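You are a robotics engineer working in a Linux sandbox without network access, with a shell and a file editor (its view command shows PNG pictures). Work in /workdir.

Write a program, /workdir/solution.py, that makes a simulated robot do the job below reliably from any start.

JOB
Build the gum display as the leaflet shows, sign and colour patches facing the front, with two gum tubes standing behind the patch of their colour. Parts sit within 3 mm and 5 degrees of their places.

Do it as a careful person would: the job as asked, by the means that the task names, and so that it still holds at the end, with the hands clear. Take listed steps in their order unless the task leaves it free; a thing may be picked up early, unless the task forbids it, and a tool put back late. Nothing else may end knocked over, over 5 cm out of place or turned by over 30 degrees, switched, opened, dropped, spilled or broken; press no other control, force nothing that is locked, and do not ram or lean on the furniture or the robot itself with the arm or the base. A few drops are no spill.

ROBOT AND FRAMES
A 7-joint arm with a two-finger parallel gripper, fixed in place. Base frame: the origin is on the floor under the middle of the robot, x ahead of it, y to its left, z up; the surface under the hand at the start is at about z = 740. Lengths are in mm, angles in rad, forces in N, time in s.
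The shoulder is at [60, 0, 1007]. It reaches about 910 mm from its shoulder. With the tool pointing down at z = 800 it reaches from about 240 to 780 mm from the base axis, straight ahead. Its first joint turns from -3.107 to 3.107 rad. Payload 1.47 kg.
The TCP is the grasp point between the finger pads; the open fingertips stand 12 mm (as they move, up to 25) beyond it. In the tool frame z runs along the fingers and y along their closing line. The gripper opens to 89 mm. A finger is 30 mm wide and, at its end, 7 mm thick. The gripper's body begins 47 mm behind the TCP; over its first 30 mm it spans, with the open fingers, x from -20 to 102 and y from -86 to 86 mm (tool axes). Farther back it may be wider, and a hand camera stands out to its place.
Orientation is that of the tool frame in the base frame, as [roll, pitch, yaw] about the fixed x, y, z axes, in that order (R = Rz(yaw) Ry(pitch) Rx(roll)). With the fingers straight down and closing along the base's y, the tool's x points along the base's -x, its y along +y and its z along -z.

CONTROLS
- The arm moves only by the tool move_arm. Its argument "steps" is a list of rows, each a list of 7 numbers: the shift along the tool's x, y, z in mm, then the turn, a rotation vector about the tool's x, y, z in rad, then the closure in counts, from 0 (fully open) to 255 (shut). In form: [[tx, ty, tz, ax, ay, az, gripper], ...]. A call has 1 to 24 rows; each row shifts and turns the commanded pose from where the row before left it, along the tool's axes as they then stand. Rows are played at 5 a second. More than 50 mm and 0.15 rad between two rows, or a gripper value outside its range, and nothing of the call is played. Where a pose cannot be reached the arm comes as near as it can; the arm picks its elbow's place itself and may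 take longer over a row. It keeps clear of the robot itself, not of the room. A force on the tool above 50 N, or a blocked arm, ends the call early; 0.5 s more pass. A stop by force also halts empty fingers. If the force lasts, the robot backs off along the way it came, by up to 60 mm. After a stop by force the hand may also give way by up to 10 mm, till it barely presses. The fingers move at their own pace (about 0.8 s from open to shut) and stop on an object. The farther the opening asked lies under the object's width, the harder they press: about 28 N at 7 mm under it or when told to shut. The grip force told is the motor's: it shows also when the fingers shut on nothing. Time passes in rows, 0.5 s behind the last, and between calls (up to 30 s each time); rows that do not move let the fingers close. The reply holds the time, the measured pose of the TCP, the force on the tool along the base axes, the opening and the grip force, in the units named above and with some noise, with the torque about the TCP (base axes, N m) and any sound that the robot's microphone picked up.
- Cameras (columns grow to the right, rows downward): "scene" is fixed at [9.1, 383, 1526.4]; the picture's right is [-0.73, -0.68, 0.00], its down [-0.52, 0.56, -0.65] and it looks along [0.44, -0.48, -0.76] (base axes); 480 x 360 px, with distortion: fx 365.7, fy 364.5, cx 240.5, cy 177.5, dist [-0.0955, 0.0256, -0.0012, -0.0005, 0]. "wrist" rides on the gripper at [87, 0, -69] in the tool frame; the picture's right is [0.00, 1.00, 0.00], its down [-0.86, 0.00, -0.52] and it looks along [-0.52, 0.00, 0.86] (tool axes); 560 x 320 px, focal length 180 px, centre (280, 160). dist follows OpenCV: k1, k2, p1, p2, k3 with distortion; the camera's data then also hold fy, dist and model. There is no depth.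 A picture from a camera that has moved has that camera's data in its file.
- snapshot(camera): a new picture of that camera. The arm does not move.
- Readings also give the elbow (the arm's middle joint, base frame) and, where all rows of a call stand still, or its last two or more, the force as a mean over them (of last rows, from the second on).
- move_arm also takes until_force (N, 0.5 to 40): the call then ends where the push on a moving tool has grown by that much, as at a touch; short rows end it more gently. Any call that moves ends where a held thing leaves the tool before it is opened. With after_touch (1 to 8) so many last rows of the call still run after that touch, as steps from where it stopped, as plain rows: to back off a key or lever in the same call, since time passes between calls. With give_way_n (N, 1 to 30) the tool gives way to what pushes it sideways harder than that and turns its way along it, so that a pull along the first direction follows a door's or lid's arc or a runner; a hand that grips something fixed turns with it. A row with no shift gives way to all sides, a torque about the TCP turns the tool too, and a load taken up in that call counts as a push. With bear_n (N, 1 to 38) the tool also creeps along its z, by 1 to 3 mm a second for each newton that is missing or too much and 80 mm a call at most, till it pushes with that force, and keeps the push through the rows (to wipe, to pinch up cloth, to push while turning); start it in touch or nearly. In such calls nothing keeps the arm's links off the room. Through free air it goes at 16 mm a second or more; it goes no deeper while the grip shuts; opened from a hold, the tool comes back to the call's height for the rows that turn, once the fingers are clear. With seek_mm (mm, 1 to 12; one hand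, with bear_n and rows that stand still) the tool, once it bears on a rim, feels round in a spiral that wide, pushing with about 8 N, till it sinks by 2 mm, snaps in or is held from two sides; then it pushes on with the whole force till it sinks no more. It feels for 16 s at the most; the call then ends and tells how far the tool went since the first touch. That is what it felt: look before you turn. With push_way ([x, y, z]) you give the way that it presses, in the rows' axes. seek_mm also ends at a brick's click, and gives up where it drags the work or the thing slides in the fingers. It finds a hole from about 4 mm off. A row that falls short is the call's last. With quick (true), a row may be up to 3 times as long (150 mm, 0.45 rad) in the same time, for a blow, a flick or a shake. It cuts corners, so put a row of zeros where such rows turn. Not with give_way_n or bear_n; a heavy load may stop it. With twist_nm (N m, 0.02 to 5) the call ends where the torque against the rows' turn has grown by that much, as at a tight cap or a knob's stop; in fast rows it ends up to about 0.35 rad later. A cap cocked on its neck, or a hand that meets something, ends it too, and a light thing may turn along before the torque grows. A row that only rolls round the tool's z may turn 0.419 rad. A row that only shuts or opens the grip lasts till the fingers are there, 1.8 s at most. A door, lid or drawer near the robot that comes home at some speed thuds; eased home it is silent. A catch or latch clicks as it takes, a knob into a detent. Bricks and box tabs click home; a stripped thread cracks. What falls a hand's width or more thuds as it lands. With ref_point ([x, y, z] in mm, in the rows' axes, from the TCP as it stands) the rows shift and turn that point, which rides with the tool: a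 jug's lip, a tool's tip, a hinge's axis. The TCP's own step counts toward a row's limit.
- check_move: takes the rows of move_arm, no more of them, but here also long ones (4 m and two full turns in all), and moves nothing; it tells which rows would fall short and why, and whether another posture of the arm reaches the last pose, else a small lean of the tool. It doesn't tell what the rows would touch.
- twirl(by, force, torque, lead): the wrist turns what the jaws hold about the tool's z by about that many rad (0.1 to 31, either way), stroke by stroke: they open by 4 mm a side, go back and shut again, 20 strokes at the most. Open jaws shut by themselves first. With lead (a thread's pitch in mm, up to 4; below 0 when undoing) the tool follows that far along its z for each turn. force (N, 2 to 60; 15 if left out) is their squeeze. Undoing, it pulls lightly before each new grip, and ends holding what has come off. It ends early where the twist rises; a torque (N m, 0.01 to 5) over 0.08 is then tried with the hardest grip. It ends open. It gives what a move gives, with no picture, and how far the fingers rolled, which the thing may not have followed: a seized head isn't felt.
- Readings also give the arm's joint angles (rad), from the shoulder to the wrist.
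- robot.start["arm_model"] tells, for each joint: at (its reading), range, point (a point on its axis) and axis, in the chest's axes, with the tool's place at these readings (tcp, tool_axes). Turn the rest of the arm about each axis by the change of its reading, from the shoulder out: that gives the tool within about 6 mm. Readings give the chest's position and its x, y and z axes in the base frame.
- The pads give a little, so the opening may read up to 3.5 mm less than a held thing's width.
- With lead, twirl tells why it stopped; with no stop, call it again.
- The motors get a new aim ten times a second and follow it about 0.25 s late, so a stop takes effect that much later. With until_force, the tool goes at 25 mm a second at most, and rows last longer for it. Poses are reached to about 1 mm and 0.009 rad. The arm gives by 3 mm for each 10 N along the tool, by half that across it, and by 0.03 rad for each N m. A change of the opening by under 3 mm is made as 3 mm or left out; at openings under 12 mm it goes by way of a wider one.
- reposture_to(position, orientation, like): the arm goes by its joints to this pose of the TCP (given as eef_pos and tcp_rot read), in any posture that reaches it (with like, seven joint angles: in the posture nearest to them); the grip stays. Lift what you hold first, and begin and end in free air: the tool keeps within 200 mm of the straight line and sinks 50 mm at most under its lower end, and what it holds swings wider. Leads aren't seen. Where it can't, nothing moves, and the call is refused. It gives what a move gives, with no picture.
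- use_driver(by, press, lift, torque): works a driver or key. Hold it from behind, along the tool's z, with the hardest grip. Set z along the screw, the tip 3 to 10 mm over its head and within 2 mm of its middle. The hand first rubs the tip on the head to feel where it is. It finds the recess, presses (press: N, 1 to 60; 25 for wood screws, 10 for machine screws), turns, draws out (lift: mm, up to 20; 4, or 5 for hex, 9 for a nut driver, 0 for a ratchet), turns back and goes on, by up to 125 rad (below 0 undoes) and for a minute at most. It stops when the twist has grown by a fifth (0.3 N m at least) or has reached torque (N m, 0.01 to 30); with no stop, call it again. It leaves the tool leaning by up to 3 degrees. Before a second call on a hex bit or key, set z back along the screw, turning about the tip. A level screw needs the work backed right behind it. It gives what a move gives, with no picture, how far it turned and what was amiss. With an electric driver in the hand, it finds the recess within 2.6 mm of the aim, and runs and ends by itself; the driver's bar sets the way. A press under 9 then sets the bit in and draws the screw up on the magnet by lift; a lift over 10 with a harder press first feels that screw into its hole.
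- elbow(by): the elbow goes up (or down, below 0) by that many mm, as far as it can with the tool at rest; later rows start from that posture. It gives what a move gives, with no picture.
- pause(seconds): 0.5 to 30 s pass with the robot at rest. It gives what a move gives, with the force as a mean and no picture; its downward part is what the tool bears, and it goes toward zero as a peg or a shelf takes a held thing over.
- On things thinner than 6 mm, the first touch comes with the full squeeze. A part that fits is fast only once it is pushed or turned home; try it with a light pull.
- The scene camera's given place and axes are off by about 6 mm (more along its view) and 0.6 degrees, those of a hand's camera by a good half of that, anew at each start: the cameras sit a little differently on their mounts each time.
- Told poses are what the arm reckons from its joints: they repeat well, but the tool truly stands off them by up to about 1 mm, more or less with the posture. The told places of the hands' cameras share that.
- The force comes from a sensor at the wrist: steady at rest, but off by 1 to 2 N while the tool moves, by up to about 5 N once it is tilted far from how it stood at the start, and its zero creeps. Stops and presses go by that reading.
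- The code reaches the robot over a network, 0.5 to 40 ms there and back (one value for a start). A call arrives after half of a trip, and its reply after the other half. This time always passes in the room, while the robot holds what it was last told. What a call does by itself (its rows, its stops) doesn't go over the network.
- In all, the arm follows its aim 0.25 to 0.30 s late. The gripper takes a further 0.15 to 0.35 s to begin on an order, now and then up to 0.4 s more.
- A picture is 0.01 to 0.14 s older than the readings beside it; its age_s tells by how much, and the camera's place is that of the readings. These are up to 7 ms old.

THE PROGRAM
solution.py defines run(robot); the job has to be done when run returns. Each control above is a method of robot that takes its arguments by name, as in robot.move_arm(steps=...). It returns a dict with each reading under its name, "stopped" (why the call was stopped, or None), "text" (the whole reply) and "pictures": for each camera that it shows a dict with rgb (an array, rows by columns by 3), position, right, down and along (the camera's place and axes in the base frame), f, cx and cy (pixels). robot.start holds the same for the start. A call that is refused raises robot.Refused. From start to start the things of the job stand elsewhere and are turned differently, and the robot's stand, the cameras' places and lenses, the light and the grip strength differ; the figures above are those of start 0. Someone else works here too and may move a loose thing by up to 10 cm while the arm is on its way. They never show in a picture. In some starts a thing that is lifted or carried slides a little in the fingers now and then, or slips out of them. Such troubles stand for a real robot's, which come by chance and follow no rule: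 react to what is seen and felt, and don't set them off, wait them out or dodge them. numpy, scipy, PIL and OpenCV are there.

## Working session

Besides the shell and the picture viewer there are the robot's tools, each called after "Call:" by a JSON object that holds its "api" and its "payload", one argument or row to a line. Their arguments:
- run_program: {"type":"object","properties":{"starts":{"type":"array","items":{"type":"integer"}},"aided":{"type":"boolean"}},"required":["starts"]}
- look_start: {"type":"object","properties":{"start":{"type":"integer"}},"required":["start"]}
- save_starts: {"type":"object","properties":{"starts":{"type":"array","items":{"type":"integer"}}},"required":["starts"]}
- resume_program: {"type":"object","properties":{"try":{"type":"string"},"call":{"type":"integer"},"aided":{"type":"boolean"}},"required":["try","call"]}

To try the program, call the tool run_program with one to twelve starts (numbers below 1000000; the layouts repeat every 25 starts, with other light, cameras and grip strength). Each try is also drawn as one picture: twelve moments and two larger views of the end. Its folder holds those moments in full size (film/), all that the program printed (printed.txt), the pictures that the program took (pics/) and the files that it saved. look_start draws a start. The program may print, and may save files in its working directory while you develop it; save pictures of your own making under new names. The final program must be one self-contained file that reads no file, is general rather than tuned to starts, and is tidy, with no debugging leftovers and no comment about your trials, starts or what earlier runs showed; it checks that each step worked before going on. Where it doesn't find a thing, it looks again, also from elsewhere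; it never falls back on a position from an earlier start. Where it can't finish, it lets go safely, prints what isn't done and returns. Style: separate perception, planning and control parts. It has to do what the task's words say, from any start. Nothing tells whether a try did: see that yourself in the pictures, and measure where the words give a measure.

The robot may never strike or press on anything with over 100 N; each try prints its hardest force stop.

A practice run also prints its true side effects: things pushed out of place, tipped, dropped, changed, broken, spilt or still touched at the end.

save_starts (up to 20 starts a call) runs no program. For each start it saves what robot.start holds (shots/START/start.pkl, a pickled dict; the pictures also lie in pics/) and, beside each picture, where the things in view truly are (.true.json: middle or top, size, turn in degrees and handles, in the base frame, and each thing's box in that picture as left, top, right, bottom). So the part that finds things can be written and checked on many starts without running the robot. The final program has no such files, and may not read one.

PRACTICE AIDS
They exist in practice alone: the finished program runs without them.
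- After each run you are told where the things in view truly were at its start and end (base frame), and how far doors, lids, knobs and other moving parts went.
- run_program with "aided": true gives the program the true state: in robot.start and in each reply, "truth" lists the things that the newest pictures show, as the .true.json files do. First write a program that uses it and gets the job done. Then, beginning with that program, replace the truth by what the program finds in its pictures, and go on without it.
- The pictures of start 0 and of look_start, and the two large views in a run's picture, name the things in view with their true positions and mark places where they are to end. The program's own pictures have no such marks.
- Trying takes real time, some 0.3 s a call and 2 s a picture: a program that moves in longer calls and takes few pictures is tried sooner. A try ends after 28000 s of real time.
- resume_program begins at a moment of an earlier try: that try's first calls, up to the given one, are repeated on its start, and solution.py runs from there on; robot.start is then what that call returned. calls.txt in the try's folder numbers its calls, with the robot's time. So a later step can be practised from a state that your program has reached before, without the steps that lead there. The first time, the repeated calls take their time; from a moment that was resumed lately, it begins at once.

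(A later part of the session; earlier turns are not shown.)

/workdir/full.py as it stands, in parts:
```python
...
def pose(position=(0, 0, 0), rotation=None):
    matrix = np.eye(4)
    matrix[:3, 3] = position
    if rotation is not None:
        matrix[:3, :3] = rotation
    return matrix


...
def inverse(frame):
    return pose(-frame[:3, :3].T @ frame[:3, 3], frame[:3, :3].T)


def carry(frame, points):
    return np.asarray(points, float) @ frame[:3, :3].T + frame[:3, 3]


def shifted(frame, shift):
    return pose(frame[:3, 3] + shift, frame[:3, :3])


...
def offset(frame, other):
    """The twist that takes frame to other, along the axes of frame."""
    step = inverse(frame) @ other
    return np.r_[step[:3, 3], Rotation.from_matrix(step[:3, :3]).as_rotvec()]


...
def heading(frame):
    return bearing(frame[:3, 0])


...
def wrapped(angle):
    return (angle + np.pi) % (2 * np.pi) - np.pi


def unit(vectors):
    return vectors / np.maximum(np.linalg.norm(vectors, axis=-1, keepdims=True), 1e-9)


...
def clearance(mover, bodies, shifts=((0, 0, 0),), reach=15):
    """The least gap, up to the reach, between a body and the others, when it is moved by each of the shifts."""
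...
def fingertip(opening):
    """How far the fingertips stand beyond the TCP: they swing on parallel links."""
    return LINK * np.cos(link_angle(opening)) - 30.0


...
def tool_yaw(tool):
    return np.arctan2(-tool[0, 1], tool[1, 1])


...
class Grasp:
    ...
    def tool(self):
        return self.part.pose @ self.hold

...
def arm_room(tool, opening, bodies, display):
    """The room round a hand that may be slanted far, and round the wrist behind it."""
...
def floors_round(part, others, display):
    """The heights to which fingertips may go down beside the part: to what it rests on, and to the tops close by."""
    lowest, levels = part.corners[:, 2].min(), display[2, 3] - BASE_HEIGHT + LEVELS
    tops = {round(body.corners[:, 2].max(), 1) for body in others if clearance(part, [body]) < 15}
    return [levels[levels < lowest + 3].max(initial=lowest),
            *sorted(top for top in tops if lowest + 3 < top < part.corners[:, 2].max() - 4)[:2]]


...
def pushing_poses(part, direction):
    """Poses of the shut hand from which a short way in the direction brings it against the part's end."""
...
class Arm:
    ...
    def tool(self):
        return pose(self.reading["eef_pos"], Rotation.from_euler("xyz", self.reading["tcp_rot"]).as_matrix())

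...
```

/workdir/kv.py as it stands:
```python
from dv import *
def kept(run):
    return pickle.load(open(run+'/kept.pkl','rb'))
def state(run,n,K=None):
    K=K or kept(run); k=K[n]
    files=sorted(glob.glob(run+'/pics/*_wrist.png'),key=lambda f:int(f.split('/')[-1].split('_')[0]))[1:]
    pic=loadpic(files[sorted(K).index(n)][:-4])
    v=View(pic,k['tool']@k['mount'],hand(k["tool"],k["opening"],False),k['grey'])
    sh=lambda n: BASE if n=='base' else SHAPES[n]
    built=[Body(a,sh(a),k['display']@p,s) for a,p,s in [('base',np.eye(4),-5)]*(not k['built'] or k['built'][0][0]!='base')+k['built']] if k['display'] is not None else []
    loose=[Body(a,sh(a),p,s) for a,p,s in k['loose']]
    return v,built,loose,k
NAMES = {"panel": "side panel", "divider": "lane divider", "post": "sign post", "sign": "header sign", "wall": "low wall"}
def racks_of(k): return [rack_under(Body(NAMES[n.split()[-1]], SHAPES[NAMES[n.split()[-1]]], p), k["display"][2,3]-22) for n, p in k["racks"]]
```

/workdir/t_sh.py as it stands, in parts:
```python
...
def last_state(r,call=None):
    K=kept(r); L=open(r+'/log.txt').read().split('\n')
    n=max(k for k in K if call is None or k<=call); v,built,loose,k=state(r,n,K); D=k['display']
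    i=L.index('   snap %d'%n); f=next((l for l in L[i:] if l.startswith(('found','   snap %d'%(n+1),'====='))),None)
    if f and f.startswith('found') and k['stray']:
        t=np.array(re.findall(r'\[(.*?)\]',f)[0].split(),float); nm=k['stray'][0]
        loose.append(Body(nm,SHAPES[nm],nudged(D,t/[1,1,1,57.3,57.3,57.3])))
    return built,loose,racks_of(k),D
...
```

Call:
{"api": "run_program", "payload": {
  "starts": [309,310,311,312,313],
  "aided": true
}}

```text
start 309: the program ran to its end; ended at 400 s after 270 calls; force stops 0; side effects: none; picture: runs/047_start309/film.png
truly, at the start (base frame, mm): side panel middle [719.0, 104.0, 802.0], turned -45.0 degrees; side panel middle [800.0, 23.0, 802.0], turned -45.0 degrees; step block middle [409.0, 386.0, 763.0], turned -45.0 degrees; low wall middle [299.0, 238.0, 776.0], turned -45.0 degrees; medium wall middle [353.0, 292.0, 785.0], turned -45.0 degrees; tall wall middle [326.0, 265.0, 790.0], turned -45.0 degrees; lane divider middle [692.0, 131.0, 777.0], turned -45.0 degrees; lane divider middle [746.0, 77.0, 777.0], turned -45.0 degrees; lane divider middle [773.0, 50.0, 777.0], turned -45.0 degrees; sign post middle [435.0, 470.0, 820.0], turned -45.0 degrees; sign post middle [491.0, 414.0, 820.0], turned -45.0 degrees; header sign middle [380.0, 319.0, 789.0], turned -45.0 degrees; teal gum tube middle [605.0, 43.0, 787.0], turned -10.0 degrees; teal gum tube middle [605.0, -54.0, 787.0], turned -61.0 degrees; orange gum tube middle [701.0, -54.0, 787.0], turned 24.0 degrees; orange gum tube middle [491.0, 50.0, 787.0], turned -37.0 degrees
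truly, at the end (base frame, mm): side panel middle [661.0, 180.0, 806.0], turned -45.0 degrees; side panel middle [526.0, 315.0, 806.0], turned -45.0 degrees; step block middle [610.0, 265.0, 785.0], turned -45.0 degrees; low wall middle [559.0, 214.0, 794.0], turned -45.0 degrees; medium wall middle [593.0, 248.0, 803.0], turned -45.0 degrees; tall wall middle [627.0, 282.0, 808.0], turned -45.0 degrees; lane divider middle [674.0, 138.0, 764.0], turned -45.0 degrees; lane divider middle [746.0, 77.0, 777.0], turned -45.0 degrees; lane divider middle [773.0, 50.0, 777.0], turned -45.0 degrees; sign post middle [435.0, 470.0, 820.0], turned -45.0 degrees; sign post middle [491.0, 414.0, 820.0], turned -45.0 degrees; header sign middle [380.0, 319.0, 789.0], turned -45.0 degrees; teal gum tube middle [605.0, 43.0, 787.0], turned -10.0 degrees; teal gum tube middle [605.0, -54.0, 787.0], turned -61.0 degrees; orange gum tube middle [701.0, -54.0, 787.0], turned 24.0 degrees; orange gum tube middle [491.0, 50.0, 787.0], turned -37.0 degrees
lane divider: TEST DROP
Stopped: the hand has no room to take the lane divider.
Not in place: lane divider, lane divider, lane divider, sign post, sign post, header sign, teal gum tube, orange gum tube, purple gum tube, white gum tube, teal gum tube, orange gum tube, purple gum tube, white gum tube.

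start 310: the program ran to its end; ended at 556 s after 326 calls; force stops 0; side effects: none; picture: runs/047_start310/film.png
truly, at the start (base frame, mm): side panel middle [684.0, 210.0, 802.0], turned -45.0 degrees; side panel middle [764.0, 130.0, 802.0], turned -45.0 degrees; step block middle [373.0, 492.0, 763.0], turned -45.0 degrees; low wall middle [264.0, 344.0, 776.0], turned -45.0 degrees; medium wall middle [317.0, 398.0, 785.0], turned -45.0 degrees; tall wall middle [291.0, 371.0, 790.0], turned -45.0 degrees; lane divider middle [657.0, 237.0, 777.0], turned -45.0 degrees; lane divider middle [711.0, 183.0, 777.0], turned -45.0 degrees; lane divider middle [737.0, 156.0, 777.0], turned -45.0 degrees; sign post middle [399.0, 576.0, 820.0], turned -45.0 degrees; sign post middle [456.0, 520.0, 820.0], turned -45.0 degrees; header sign middle [344.0, 425.0, 789.0], turned -45.0 degrees; teal gum tube middle [570.0, 149.0, 787.0], turned -10.0 degrees; teal gum tube middle [570.0, 52.0, 787.0], turned -61.0 degrees; orange gum tube middle [666.0, 52.0, 787.0], turned 24.0 degrees; orange gum tube middle [474.0, 149.0, 787.0], turned -95.0 degrees
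truly, at the end (base frame, mm): side panel middle [626.0, 286.0, 806.0], turned -45.0 degrees; side panel middle [492.0, 420.0, 806.0], turned -45.0 degrees; step block middle [575.0, 370.0, 785.0], turned -45.0 degrees; low wall middle [525.0, 319.0, 794.0], turned -45.0 degrees; medium wall middle [559.0, 353.0, 803.0], turned -45.0 degrees; tall wall middle [592.0, 387.0, 808.0], turned -45.0 degrees; lane divider middle [711.0, 183.0, 777.0], turned -45.0 degrees; lane divider middle [737.0, 156.0, 777.0], turned -45.0 degrees; sign post middle [399.0, 576.0, 820.0], turned -45.0 degrees; sign post middle [456.0, 520.0, 820.0], turned -45.0 degrees; header sign middle [344.0, 425.0, 789.0], turned -45.0 degrees; teal gum tube middle [570.0, 149.0, 787.0], turned -10.0 degrees; teal gum tube middle [570.0, 52.0, 787.0], turned -61.0 degrees; orange gum tube middle [666.0, 52.0, 787.0], turned 24.0 degrees; orange gum tube middle [474.0, 149.0, 787.0], turned -95.0 degrees; purple gum tube middle [618.0, 4.0, 787.0], turned -44.0 degrees
lane divider: TEST DROP
lane divider: TEST DROP
Stopped: the hand has no room to take the lane divider.
Not in place: lane divider, lane divider, lane divider, sign post, sign post, header sign, teal gum tube, orange gum tube, purple gum tube, white gum tube, teal gum tube, orange gum tube, purple gum tube, white gum tube.

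start 311: the program ran to its end; ended at 711 s after 404 calls; force stops 0; side effects: none; picture: runs/047_start311/film.png
truly, at the start (base frame, mm): side panel middle [482.0, -285.0, 802.0], turned -90.0 degrees; side panel middle [482.0, -399.0, 802.0], turned -90.0 degrees; step block middle [462.0, 134.0, 763.0], turned -90.0 degrees; low wall middle [280.0, 107.0, 776.0], turned -90.0 degrees; medium wall middle [356.0, 107.0, 785.0], turned -90.0 degrees; tall wall middle [318.0, 107.0, 790.0], turned -90.0 degrees; lane divider middle [482.0, -247.0, 777.0], turned -90.0 degrees; lane divider middle [482.0, -323.0, 777.0], turned -90.0 degrees; lane divider middle [482.0, -361.0, 777.0], turned -90.0 degrees; sign post middle [540.0, 175.0, 820.0], turned -90.0 degrees; sign post middle [540.0, 95.0, 820.0], turned -90.0 degrees; header sign middle [394.0, 107.0, 789.0], turned -90.0 degrees; teal gum tube middle [358.0, -248.0, 787.0], turned -55.0 degrees; teal gum tube middle [290.0, -316.0, 787.0], turned -106.0 degrees; orange gum tube middle [358.0, -384.0, 787.0], turned -21.0 degrees; orange gum tube middle [290.0, -180.0, 787.0], turned -140.0 degrees
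truly, at the end (base frame, mm): side panel middle [495.0, -190.0, 806.0], turned -90.0 degrees; side panel middle [495.0, 0.0, 806.0], turned -90.0 degrees; step block middle [519.0, -95.0, 785.0], turned -90.0 degrees; low wall middle [446.0, -95.0, 794.0], turned -90.0 degrees; medium wall middle [494.0, -95.0, 803.0], turned -90.0 degrees; tall wall middle [542.0, -95.0, 808.0], turned -90.0 degrees; lane divider middle [401.0, -219.0, 751.0], turned -10.0 degrees; lane divider middle [482.0, -323.0, 777.0], turned -90.0 degrees; lane divider middle [494.0, -47.0, 825.0], turned -90.0 degrees; sign post middle [540.0, 175.0, 820.0], turned -90.0 degrees; sign post middle [540.0, 95.0, 820.0], turned -90.0 degrees; header sign middle [394.0, 107.0, 789.0], turned -90.0 degrees; teal gum tube middle [361.0, -253.0, 787.0], turned -58.0 degrees; teal gum tube middle [290.0, -316.0, 787.0], turned -106.0 degrees; orange gum tube middle [358.0, -384.0, 787.0], turned -21.0 degrees; orange gum tube middle [290.0, -180.0, 787.0], turned -140.0 degrees
lane divider: TEST DROP
lane divider: TEST DROP
lane divider: room had to be made round it
lane divider: room had to be made round it
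Stopped: the hand has no room to take the lane divider.
Not in place: lane divider, lane divider, sign post, sign post, header sign, teal gum tube, orange gum tube, purple gum tube, white gum tube, teal gum tube, orange gum tube, purple gum tube, white gum tube.

start 312: the program ran to its end; ended at 1082 s after 668 calls; force stops 0; side effects: none; picture: runs/047_start312/film.png
truly, at the start (base frame, mm): side panel middle [482.0, -285.0, 802.0], turned -90.0 degrees; side panel middle [482.0, -399.0, 802.0], turned -90.0 degrees; step block middle [462.0, 134.0, 763.0], turned -90.0 degrees; low wall middle [280.0, 107.0, 776.0], turned -90.0 degrees; medium wall middle [356.0, 107.0, 785.0], turned -90.0 degrees; tall wall middle [318.0, 107.0, 790.0], turned -90.0 degrees; lane divider middle [482.0, -247.0, 777.0], turned -90.0 degrees; lane divider middle [482.0, -323.0, 777.0], turned -90.0 degrees; lane divider middle [482.0, -361.0, 777.0], turned -90.0 degrees; sign post middle [540.0, 175.0, 820.0], turned -90.0 degrees; sign post middle [540.0, 95.0, 820.0], turned -90.0 degrees; header sign middle [394.0, 107.0, 789.0], turned -90.0 degrees; teal gum tube middle [358.0, -248.0, 787.0], turned -55.0 degrees; teal gum tube middle [290.0, -316.0, 787.0], turned -106.0 degrees; orange gum tube middle [358.0, -384.0, 787.0], turned -21.0 degrees; orange gum tube middle [290.0, -180.0, 787.0], turned -140.0 degrees
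truly, at the end (base frame, mm): side panel middle [495.0, -191.0, 806.0], turned -90.0 degrees; side panel middle [495.0, 0.0, 806.0], turned -90.0 degrees; step block middle [518.0, -95.0, 785.0], turned -90.0 degrees; low wall middle [447.0, -96.0, 794.0], turned -90.0 degrees; medium wall middle [495.0, -96.0, 803.0], turned -90.0 degrees; tall wall middle [543.0, -96.0, 808.0], turned -90.0 degrees; lane divider middle [494.0, -48.0, 825.0], turned -90.0 degrees; lane divider middle [495.0, -96.0, 825.0], turned -90.0 degrees; lane divider middle [495.0, -143.0, 825.0], turned -90.0 degrees; sign post middle [540.0, 175.0, 820.0], turned -90.0 degrees; sign post middle [540.0, 95.0, 820.0], turned -90.0 degrees; header sign middle [394.0, 107.0, 789.0], turned -90.0 degrees; teal gum tube middle [358.0, -248.0, 787.0], turned -55.0 degrees; teal gum tube middle [290.0, -316.0, 787.0], turned -106.0 degrees; orange gum tube middle [358.0, -384.0, 787.0], turned -21.0 degrees; orange gum tube middle [290.0, -180.0, 787.0], turned -140.0 degrees
step block: things have been moved
lane divider: TEST DROP
lane divider: TEST DROP
lane divider: it had to be moved before it could be taken the right way
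lane divider: TEST DROP
lane divider: TEST DROP
lane divider: it had to be moved before it could be taken the right way
lane divider: TEST DROP
lane divider: TEST DROP
Stopped: TEST OVER.
Not in place: sign post, sign post, header sign, teal gum tube, orange gum tube, purple gum tube, white gum tube, teal gum tube, orange gum tube, purple gum tube, white gum tube.

start 313: the program ran to its end; ended at 897 s after 573 calls; force stops 0; side effects: none; picture: runs/047_start313/film.png
truly, at the start (base frame, mm): side panel middle [648.0, 104.0, 802.0], turned -45.0 degrees; side panel middle [729.0, 23.0, 802.0], turned -45.0 degrees; step block middle [338.0, 386.0, 763.0], turned -45.0 degrees; low wall middle [228.0, 238.0, 776.0], turned -45.0 degrees; medium wall middle [282.0, 292.0, 785.0], turned -45.0 degrees; tall wall middle [255.0, 265.0, 790.0], turned -45.0 degrees; lane divider middle [622.0, 131.0, 777.0], turned -45.0 degrees; lane divider middle [675.0, 77.0, 777.0], turned -45.0 degrees; lane divider middle [702.0, 50.0, 777.0], turned -45.0 degrees; sign post middle [364.0, 470.0, 820.0], turned -45.0 degrees; sign post middle [421.0, 414.0, 820.0], turned -45.0 degrees; header sign middle [309.0, 319.0, 789.0], turned -45.0 degrees; teal gum tube middle [526.0, 45.0, 787.0], turned 136.0 degrees; teal gum tube middle [535.0, -54.0, 787.0], turned -61.0 degrees; orange gum tube middle [631.0, -54.0, 787.0], turned 24.0 degrees; orange gum tube middle [438.0, 43.0, 787.0], turned -95.0 degrees
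truly, at the end (base frame, mm): side panel middle [590.0, 180.0, 806.0], turned -45.0 degrees; side panel middle [456.0, 315.0, 806.0], turned -45.0 degrees; step block middle [539.0, 264.0, 785.0], turned -45.0 degrees; low wall middle [489.0, 213.0, 794.0], turned -45.0 degrees; medium wall middle [523.0, 247.0, 803.0], turned -45.0 degrees; tall wall middle [557.0, 281.0, 808.0], turned -45.0 degrees; lane divider middle [490.0, 281.0, 825.0], turned -45.0 degrees; lane divider middle [524.0, 247.0, 825.0], turned -45.0 degrees; lane divider middle [556.0, 213.0, 825.0], turned -45.0 degrees; sign post middle [364.0, 470.0, 820.0], turned -45.0 degrees; sign post middle [421.0, 414.0, 820.0], turned -45.0 degrees; header sign middle [309.0, 319.0, 789.0], turned -45.0 degrees; teal gum tube middle [526.0, 45.0, 787.0], turned 136.0 degrees; teal gum tube middle [535.0, -54.0, 787.0], turned -61.0 degrees; orange gum tube middle [631.0, -54.0, 787.0], turned 24.0 degrees; orange gum tube middle [438.0, 43.0, 787.0], turned -95.0 degrees
lane divider: TEST DROP
lane divider: TEST DROP
lane divider: it had to be moved before it could be taken the right way
lane divider: TEST DROP
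lane divider: TEST DROP
lane divider: TEST DROP
lane divider: TEST DROP
Stopped: TEST OVER.
Not in place: sign post, sign post, header sign, teal gum tube, orange gum tube, purple gum tube, white gum tube, teal gum tube, orange gum tube, purple gum tube, white gum tube.
```

```bash
cd /workdir && export OMP_NUM_THREADS=1 OPENBLAS_NUM_THREADS=1 && cat t_end.py; for r in 309 310 311; do grep -n "SETBACK\|found lane\|SHOVE\|floor" runs/047_start$r/log.txt | tail -9; echo; done; python t_end.py divider runs/047_start309 runs/047_start310 runs/047_start311
```

```text
# last view of each dead end: the four search pictures at the last 'found' of a kind
from kv import *
import sys,re
ims=[]
for a in sys.argv[2:]:
    r,*w=a.split(':'); L=open(r+'/log.txt').read().split('\n'); K=kept(r); snaps=[]; best=None
    for l in L:
        if l.startswith('   snap'): snaps.append(int(l.split()[1]))
        if l.startswith('found') and sys.argv[1] in l and (not w or snaps[-1]<=int(w[0])): best=(snaps[-4:],l)
    print(r,best)
    c=np.array(re.findall(r'\[(.*?)\]',best[1])[1].split(),float)
    for n in best[0]:
        v,b,l,k=state(r,n,K); p=v.project(c[None])[0][0]
        im=cv2.getRectSubPix(np.uint8(255*(v.rgb[:,:,::-1]/255)**.7),(200,150),tuple(map(float,p)))
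        im=cv2.resize(im,None,fx=2.2,fy=2.2,interpolation=cv2.INTER_CUBIC)[::-1,::-1].copy(); cv2.putText(im,r[-3:]+':%d'%n,(5,20),0,.6,(0,255,255),2); ims.append(im)
grid(ims,4)
90:found lane divider [ -12.18 -151.99  -17.94   -0.     -0.03    0.36] [691.65 131.14 776.68]
94:found lane divider [ -12.58 -266.1   -18.05   -0.01    0.01    0.12] [771.87  49.99 776.57]
98:found lane divider [ -12.81 -228.03  -18.07   -0.     -0.      0.32] [744.85  76.82 776.55]
256:SETBACK TEST DROP
344:found lane divider [ -21.22 -115.07  -19.16   62.41    0.29    1.19] [674.52 136.95 762.58]

94:found lane divider [ -14.19 -151.53  -17.75    0.01   -0.03   -0.17] [655.76 236.34 776.74]
98:found lane divider [ -13.42 -265.92  -17.74    0.02   -0.03   -0.14] [737.44 156.25 776.76]
102:found lane divider [ -13.63 -227.76  -17.85    0.01   -0.02   -0.21] [710.23 183.01 776.64]
268:SETBACK TEST DROP
333:found lane divider [ -12.28 -118.53  -19.45   50.25    0.4    -0.2 ] [647.26 247.84 766.37]
345:SETBACK TEST DROP
410:found lane divider [  -8.32 -126.48  -20.54  -22.2     0.19   -0.76] [636.65 264.54 772.15]

465:found lane divider [-117.72  -62.66  -18.97   48.87   46.69   77.12] [ 398.79 -159.44  762.41]
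467:SHOVE [  -6.54 -109.81    0.  ] 315
468:   floor -2.37 [0.1, 0.1, 0.0]
470:SETBACK room had to be made round it
537:found lane divider [-120.75  -79.83  -19.48   69.9    68.33   68.33] [ 398.9  -175.94  750.59]
539:SHOVE [ -1.13 -49.99   0.  ] 347
541:   floor 0.04 [-0.1, 0.1, 0.3]
542:SETBACK room had to be made round it
608:found lane divider [-117.12 -125.46  -19.49   67.72   71.67   71.67] [ 402.25 -219.79  750.57]

runs/047_start309 ([257, 260, 263, 266], 'found lane divider [ -21.22 -115.07  -19.16   62.41    0.29    1.19] [674.52 136.95 762.58]')
runs/047_start310 ([304, 307, 311, 314], 'found lane divider [  -8.32 -126.48  -20.54  -22.2     0.19   -0.76] [636.65 264.54 772.15]')
runs/047_start311 ([365, 368, 371, 374], 'found lane divider [-117.12 -125.46  -19.49   67.72   71.67   71.67] [ 402.25 -219.79  750.57]')
```

View /workdir/tmp/a.png

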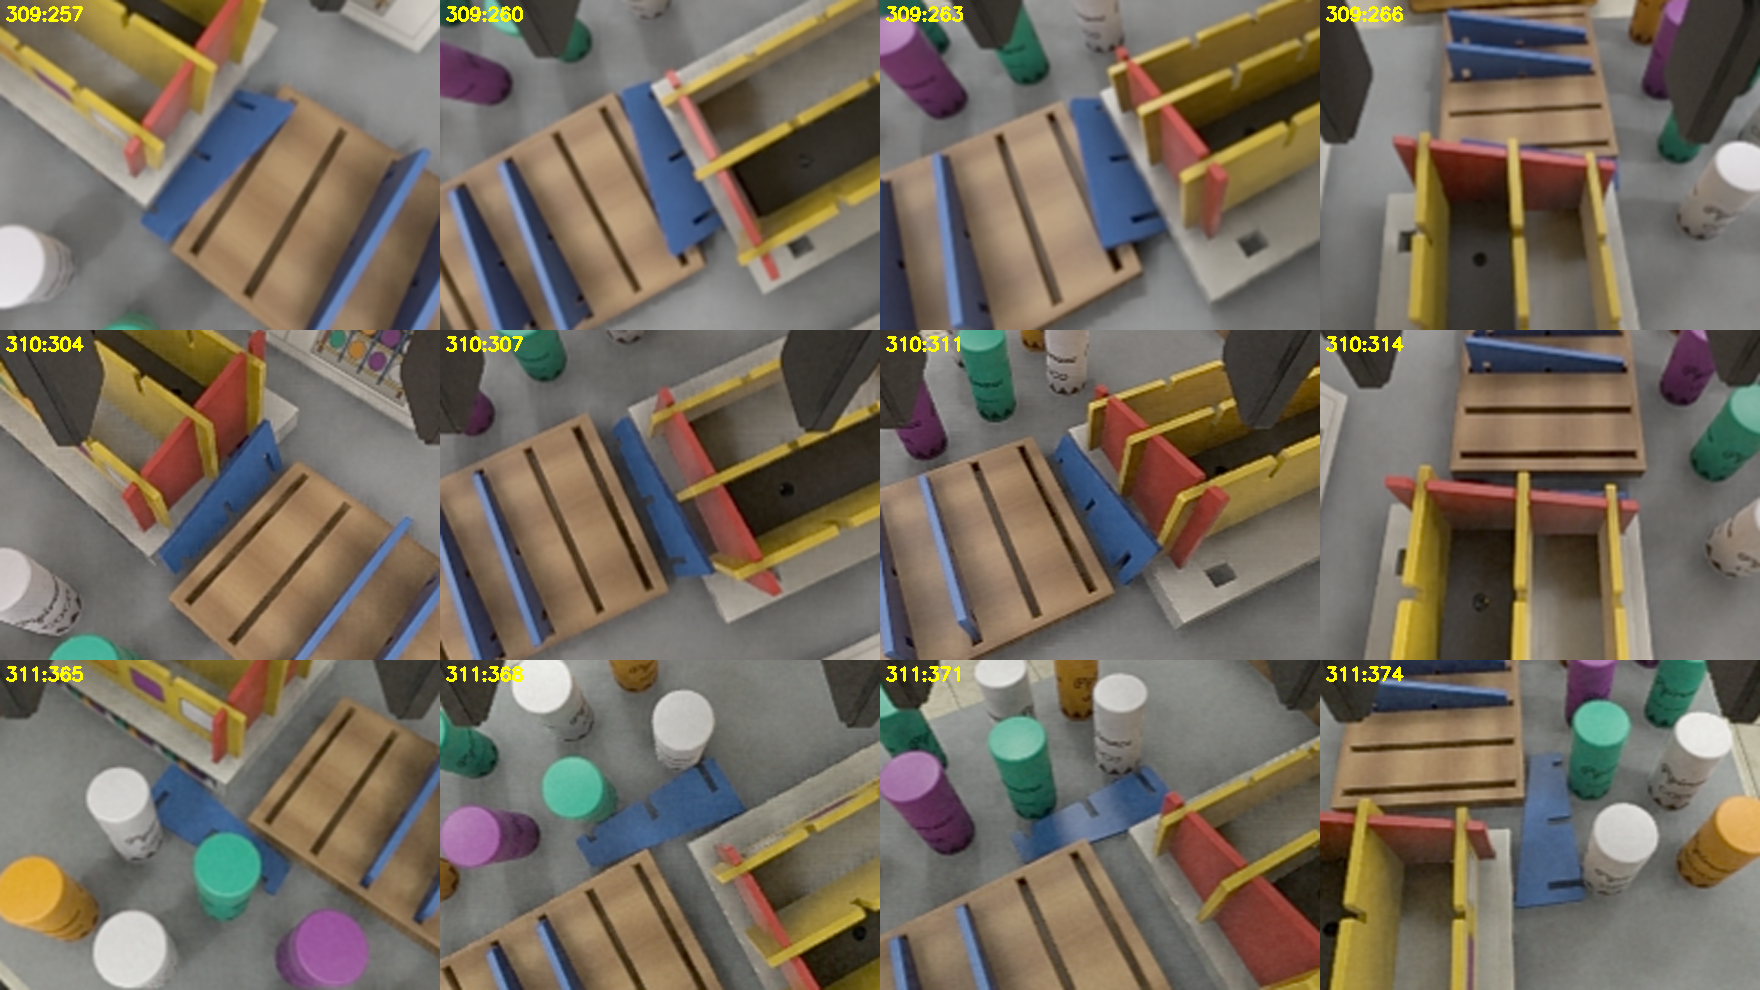

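```bash
cd /workdir && export OMP_NUM_THREADS=1 OPENBLAS_NUM_THREADS=1 && cat > t_dbg.py <<'E'
from t_sh import *
for a in sys.argv[2:]:
  r,*c=a.split(':'); built,loose,racks,D=last_state(r,int(c[0]) if c else None)
  for part in [b for b in loose if b.kind==sys.argv[1]][-1:]:
    things=built+[b for b in loose if b is not part]; others=things+racks
    print(a,offset(D,part.pose)*[1,1,1,57,57,57], 'floors',np.array(floors_round(part,others,D))-D[2,3])
    print([(b.name,carry(inverse(D),b.position).round(),round(float(clearance(part,[b],reach=60)),1)) for b in others if clearance(part,[b],reach=60)<30])
    lengthwise=part.pose[:3,0]
    for side in (1,-1):
        direction=unit(side*lengthwise*(1,1,0)); sweep=np.outer(np.arange(0,81,10),direction)
        print('dir',direction@D[:3,:3],'free',[round(float(clearance(part,others,[s+2*Z])),1) for s in sweep])
        R=[([round(float(arm_room(shifted(tool,s),0,others,D)),1) for s in sweep[::2]],(offset(D,tool@pose(Z*fingertip(0)))[:3]).round(1),round(np.degrees(wrapped(tool_yaw(tool)-heading(D)))),tool[2,0].round(2)) for tool in pushing_poses(part,direction)]
        for x in sorted(R,key=lambda x:-min(x[0]))[:4]: print('   ',x)
E
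python t_dbg.py divider runs/047_start309 runs/047_start310 runs/047_start311
```

```text
runs/047_start309 [ -21.22 -115.07  -19.16   62.08    0.29    1.18] floors [-21.74  -6.02  -0.02]
[('base', array([0., 0., 0.]), 0.3), ('side panel', array([  0., -95., -14.]), 9.4), ('step block', array([24.,  0.,  0.]), 26.1), ('tall wall', array([48., -0.,  0.]), 16.7), ('medium wall', array([0., 0., 0.]), 17.4), ('low wall', array([-48.,   0.,   0.]), 18.1), ('rack of a panel', array([ -12., -191.,  -18.]), 12.3), ('rack of a divider', array([ -13., -153.,  -18.]), -2.4)]
dir [1.   0.02 0.  ] free [-2.3, -2.4, -2.5, -2.0, -2.4, -2.4, -2.5, -2.2, -2.5]
    ([-2.4, -3.2, -3.2, -3.2, -3.2], array([-103. , -133.7,   -9.2]), 1, np.float64(0.0))
    ([-2.5, -3.2, -3.2, -3.2, -3.2], array([-102.8, -139.7,   -9.2]), 1, np.float64(0.0))
    ([-2.6, -3.2, -3.2, -3.2, -3.2], array([-103. , -133.7,   -4.8]), 1, np.float64(0.3))
    ([-2.7, -3.2, -3.2, -3.2, -3.2], array([-102.8, -139.7,   -4.8]), 1, np.float64(0.3))
dir [-1.   -0.02  0.  ] free [-2.3, -2.4, -2.5, -2.5, -2.5, -2.4, -2.4, -2.5, -2.5]
    ([7.8, 7.8, 7.8, 7.8, 7.8], array([  57.3, -140.3,    1.8]), -89, np.float64(0.0))
    ([7.8, 7.8, 7.8, 7.8, 7.8], array([  57.3, -140.3,    1.8]), 91, np.float64(0.0))
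    ([7.8, 7.8, 7.8, 7.8, 7.8], array([  57.4, -146.3,    1.8]), -89, np.float64(0.0))
    ([7.8, 7.8, 7.8, 7.8, 7.8], array([  57.4, -146.3,    1.8]), 91, np.float64(0.0))
runs/047_start310 [  -8.32 -126.48  -20.54  -22.08    0.19   -0.76] floors [-21.53  -5.97   0.03]
[('base', array([ 0., -0.,  0.]), 0.9), ('side panel', array([  0., -95., -14.]), 7.0), ('step block', array([24., -0.,  0.]), 15.3), ('tall wall', array([48.,  0.,  0.]), -0.3), ('medium wall', array([ 0., -0.,  0.]), 1.6), ('low wall', array([-48.,  -0.,   0.]), 4.2), ('rack of a divider', array([ -15., -151.,  -18.]), 1.4)]
dir [ 1.   -0.01  0.  ] free [-0.6, 0.4, 0.5, 1.6, 1.6, 1.6, 1.8, 1.8, 1.8]
    ([-0.8, 2.5, 2.5, 2.5, 2.5], array([ -86.4, -132.8,   -3.5]), 89, np.float64(0.0))
    ([-0.8, 2.5, 2.5, 2.5, 2.5], array([ -86.4, -132.8,   -3.5]), -91, np.float64(0.0))
    ([1.3, -2.1, -1.8, -1.5, -1.3], array([ -86.3, -126.8,   -3.5]), 89, np.float64(0.0))
    ([1.3, -2.1, -1.8, -1.5, -1.3], array([ -86.3, -126.8,   -3.5]), -91, np.float64(0.0))
dir [-1.    0.01  0.  ] free [-0.6, 1.1, 0.9, -0.0, -0.3, -1.1, 0.6, 0.1, -0.5]
    ([4.2, 4.2, 4.2, 4.6, 4.6], array([  69.7, -130.6,    7.5]), -91, np.float64(0.0))
    ([4.2, 4.2, 4.2, 4.6, 4.6], array([  69.7, -130.6,    7.5]), 89, np.float64(0.0))
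    ([2.1, 1.7, 2.1, 1.2, 1.2], array([  69.7, -124.6,    0.9]), -91, np.float64(0.3))
    ([5.6, 1.8, 3.8, 1.3, 1.2], array([  69.7, -124.6,    6.4]), -91, np.float64(0.3))
runs/047_start311 [-115.25 -125.45  -19.49   67.37   71.29   71.29] floors [-21.99]
[('base', array([0., 0., 0.]), -0.4), ('side panel', array([  0., -95., -14.]), 12.8), ('low wall', array([-48.,   0.,   0.]), 17.5), ('teal gum tube', array([-135., -153.,  -22.]), 4.4), ('purple gum tube', array([-135., -221.,  -22.]), 19.3), ('white gum tube', array([-135.,  -85.,  -22.]), 0.5), ('rack of a panel', array([ -11., -191.,  -18.]), -1.8), ('rack of a divider', array([ -11., -152.,  -18.]), -2.3), ('rack of a divider', array([ -12., -228.,  -18.]), 24.6)]
dir [-0.06  1.    0.  ] free [-2.3, -2.3, -2.3, -1.7, 0.1, 0.6, 0.6, 0.6, 0.6]
    ([-5.9, -5.0, -2.3, -2.9, 0.0], array([-104.4, -203. ,  -16.1]), 3, np.float64(0.3))
    ([-6.6, -6.5, -5.3, -3.4, -2.3], array([ -98.5, -202.6,  -20.5]), -177, np.float64(0.0))
    ([-6.6, -6.5, -3.8, -3.3, -2.1], array([ -98.5, -202.6,  -20.5]), 3, np.float64(0.0))
    ([-6.6, -6.5, -6.5, -6.5, -0.3], array([ -92.5, -202.3,  -20.5]), 3, np.float64(0.0))
dir [ 0.06 -1.    0.  ] free [-2.3, -2.3, -2.3, -2.3, -2.3, -2.3, -2.3, -2.3, -2.3]
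    ([-3.7, -5.8, -4.8, -5.4, -1.8], array([-108.1,  -46.9,  -20.5]), -177, np.float64(0.0))
    ([-2.6, -4.1, -4.8, -5.6, -6.1], array([-84.1, -45.6, -16.1]), -177, np.float64(0.3))
    ([0.4, 0.7, -2.8, -2.8, -6.8], array([-96.1, -46.2, -20.5]), -177, np.float64(0.0))
    ([0.9, -0.2, -4.1, -4.3, -6.8], array([-90.1, -45.9, -20.5]), -177, np.float64(0.0))
```

```bash
cd /workdir && export OMP_NUM_THREADS=1 OPENBLAS_NUM_THREADS=1 && cat t_drop.py; python t_drop.py 20 2>&1 | tail -60
```

```text
import glob,re,numpy as np,sys
np.set_printoptions(precision=0,suppress=True)
for f in sorted(glob.glob('runs/*/log.txt')):
    if int(f.split('/')[1][:3])<int(sys.argv[1]): continue
    L=open(f).read().split('\n'); D=None; name=None
    for i,l in enumerate(L):
        if l.startswith('display '):
            m=re.match(r'display \[(.*?)\] (\S+)',l); p=np.array(m[1].split(),float); a=np.radians(float(m[2])); R=np.array([[np.cos(a),-np.sin(a),0],[np.sin(a),np.cos(a),0],[0,0,1]]); D=(p,R)
        if l.startswith('====='): name=l[6:l.index('[')]
        if l.startswith('DROPPED') and D:
            m=re.match(r'DROPPED at \[(.*?)\] from \[(.*?)\]',l); t=(np.array(m[1].split(),float)-D[0])@D[1]+[0,0,22]; s=(np.array(m[2].split(),float)-D[0])@D[1]+[0,0,22]
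            nxt=next((x for x in L[i:] if x.startswith('found') or x.startswith('=====')),'-')
            mm=re.search(r'\[(.*?)\]',nxt) if nxt.startswith('found') else None
            print(f.split('/')[1],name.ljust(16),'from',s,'tool',t,'->',np.array(mm[1].split(),float)+[0,0,22,0,0,0] if mm else 'LOST')
045_start303 low wall         from [-215.  203.    4.] tool [-115.   81.  172.] -> [-152.  124.   16.    0.    0.   -0.]
045_start303 lane divider     from [ -14. -152.    4.] tool [ -38. -152.   71.] -> [ -15. -152.    4.    0.    0.   -0.]
045_start303 lane divider     from [ -13. -266.    4.] tool [ 21. -75. 178.] -> [  -5. -113.   12.   90.    1.    1.]
045_start303 orange gum tube  from [-205.  -85.    1.] tool [-185.  -71.  194.] -> LOST
045_start303 white gum tube   from [-163.  -71.    0.] tool [ 16. -79. 212.] -> [ -1. -71.  20.   1.   9.  -0.]
045_start303 purple gum tube  from [-205. -288.    0.] tool [-33. -25. 218.] -> [-19. -20.  22.   0.   0.  -0.]
045_start304 medium wall      from [-138.  203.    4.] tool [-72. 105. 196.] -> [-82. 120.   0.   0.   0.   0.]
045_start304 lane divider     from [ -14. -228.    4.] tool [  17. -119.  174.] -> [  -6. -174.   19.  -90.   -1.    1.]
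045_start305 medium wall      from [-138.  202.    4.] tool [-66.  95. 197.] -> [-78. 114.  -0.   0.   0.   0.]
045_start305 lane divider     from [ -13. -227.    4.] tool [  11. -218.  151.] -> [ -11. -231.   18.  -90.   -0.    0.]
045_start306 side panel       from [ -14. -190.    5.] tool [  -5. -161.  180.] -> [ -26. -166.   19.   65.    6.   10.]
045_start307 side panel       from [ -14. -190.    5.] tool [  7. -95. 153.] -> [   1. -104.   22.   -0.   -0.   -0.]
045_start307 side panel       from [ -13. -304.    5.] tool [  -8. -295.  183.] -> [ -15. -304.    4.    0.    0.   -0.]
045_start307 tall wall        from [-176.  203.    4.] tool [-135.  165.  188.] -> [-171.  193.   16.    0.    0.   -0.]
045_start307 orange gum tube  from [-215.  -90.    0.] tool [-180.  -66.  192.] -> [-182.  -77.    0.    0.    0.  -45.]
045_start307 purple gum tube  from [-150. -223.    0.] tool [-36. -86. 227.] -> [-151. -118.   17.   78.   63.  -78.]
045_start307 purple gum tube  from [-205. -288.    0.] tool [-143. -185.  185.] -> [-177. -248.   17.   94.   49.  -94.]
046_start308 side panel       from [ -12. -190.    5.] tool [  -3. -158.  182.] -> [ -15. -190.    4.    0.    0.    0.]
046_start308 lane divider     from [ -13. -152.    4.] tool [-23.  49. 167.] -> [  1.  25.  82. -13.  -4.  -0.]
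046_start308 lane divider     from [ 2. 25. 82.] tool [-27. -25. 177.] -> [-92.  28.  38.  78. -14.  46.]
046_start308 lane divider     from [ -12. -228.    4.] tool [  17. -120.  174.] -> [ -11. -172.   16.    0.    0.    0.]
046_start308 lane divider     from [  -9. -172.   16.] tool [  15. -146.  163.] -> [ -11. -173.   16.    0.    0.   -0.]
046_start308 lane divider     from [ -11. -266.    4.] tool [  14. -231.  155.] -> [  -9. -256.   16.    0.    0.   -0.]
046_start308 lane divider     from [  -9. -256.   16.] tool [  21. -155.  168.] -> [  -4. -209.   16.    0.    0.    1.]
046_start309 lane divider     from [ -13. -153.    4.] tool [ -35. -113.  179.] -> [ -17. -148.   15.   -3.   -0.   -3.]
046_start309 lane divider     from [ -18. -148.   15.] tool [-25.  48. 168.] -> [ -0.  36.  71. -34.  -2.  -7.]
046_start309 lane divider     from [ -13. -228.    4.] tool [  19. -107.  179.] -> [  -5. -117.    0.    0.    0.    0.]
046_start309 lane divider     from [ -12. -266.    4.] tool [   9. -256.  155.] -> [ -15. -267.    4.    0.    0.   -0.]
046_start309 lane divider     from [-137.  -86.    0.] tool [-144.  -55.  119.] -> [-136.  -86.    0.    0.    0.  -45.]
046_start309 lane divider     from [-136. -154.    0.] tool [-162.    1.  105.] -> [-160.  -14.    0.    0.    0.   32.]
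046_start310 lane divider     from [ -13. -152.    4.] tool [-22.  49. 166.] -> [-79.  39.  44. -87. -40. -26.]
046_start310 lane divider     from [-79.  39.  44.] tool [-113.   52.  154.] -> [-73.  31.  47. -83. -36. -38.]
046_start310 lane divider     from [ -13. -228.    4.] tool [  17. -119.  175.] -> [  -5. -174.   16.    0.    0.    1.]
046_start310 lane divider     from [  -5. -173.   16.] tool [ 23. -85. 175.] -> [  -4. -118.    4.    0.    0.    0.]
046_start310 lane divider     from [-137.  -84.    0.] tool [-142.  -64.  131.] -> [-143.  -69.    0.    0.    0.  -51.]
046_start310 lane divider     from [-137. -152.    0.] tool [-150.  -73.  180.] -> [-137. -112.   17.   72.   67.  -72.]
046_start311 step block       from [-33. 229.   0.] tool [-33. 230.  53.] -> [-33. 230.   0.   0.   0.  -0.]
046_start311 lane divider     from [ -12. -152.    4.] tool [-29. -76. 177.] -> [ -18. -117.    0.    0.    0.    0.]
046_start311 lane divider     from [ -13. -266.    4.] tool [  14. -196.  160.] -> [ -19. -267.   19.  -90.    8.   -8.]
046_start311 lane divider     from [ -19. -268.   19.] tool [-115.  -27.  158.] -> [-73. -41.   3. -69. -69.  69.]
046_start312 lane divider     from [ -13. -152.    4.] tool [-23.  50. 168.] -> [-104.  -26.    3.  -40.   38.  -80.]
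046_start313 lane divider     from [ -13. -152.    4.] tool [ -34. -101.  177.] -> [ -18. -120.    0.    0.    0.   -2.]
046_start313 lane divider     from [ -17. -120.   -1.] tool [  22. -151.  135.] -> [ -10. -131.    2.  -32.   -0.   -3.]
047_start309 lane divider     from [ -13. -152.    4.] tool [-32. -76. 176.] -> [ -21. -115.    3.   62.    0.    1.]
047_start310 lane divider     from [ -14. -152.    4.] tool [ -34. -101.  178.] -> [ -12. -119.    3.   50.    0.   -0.]
047_start310 lane divider     from [ -12. -118.    2.] tool [  19. -161.  154.] -> [  -8. -126.    1.  -22.    0.   -1.]
047_start311 lane divider     from [ -12. -152.    4.] tool [-31. -76. 177.] -> [-100. -106.   41. -128.  -50.  -11.]
047_start311 lane divider     from [-101. -106.   41.] tool [-104.  -82.  173.] -> [-118.  -63.    3.   49.   47.   77.]
047_start312 lane divider     from [ -13. -152.    4.] tool [-25.  48. 169.] -> [  1.   5.  83.   5. -15.  -1.]
047_start312 lane divider     from [ 1.  5. 83.] tool [-18. -83. 191.] -> [-74. -63.  39.  27. -53. -26.]
047_start312 lane divider     from [ -12. -229.    4.] tool [ 23.  -0. 166.] -> [-89. -39.  39. -87. -34. -26.]
047_start312 lane divider     from [-90. -39.  39.] tool [-64.  -6. 202.] -> [-70. -27.  49. -86. -42. -36.]
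047_start312 lane divider     from [ -11. -266.    4.] tool [ 23. -48. 167.] -> [  -2. -118.    2.   50.   -1.   -0.]
047_start312 lane divider     from [  -1. -119.    2.] tool [  36. -191.  155.] -> [   1. -155.   16.    0.    0.   -9.]
047_start313 lane divider     from [ -11. -152.    4.] tool [-26.  -0. 172.] -> [-72. -53.  44.   0. -47.  -1.]
047_start313 lane divider     from [-72. -54.  44.] tool [-123.  -18.  167.] -> [-110.  -27.   14.    0.  -13.   -1.]
047_start313 lane divider     from [ -11. -228.    4.] tool [  17. -119.  175.] -> [  -6. -184.   16.    0.    0.   -0.]
047_start313 lane divider     from [  -6. -184.   16.] tool [  20. -119.  177.] -> [  -7. -179.   16.    0.    0.   -0.]
047_start313 lane divider     from [ -12. -266.    4.] tool [  20. -128.  174.] -> [  -8. -204.   16.    0.    0.    0.]
047_start313 lane divider     from [  -6. -204.   16.] tool [  20. -150.  165.] -> [  -5. -199.   16.    0.    0.    0.]
```

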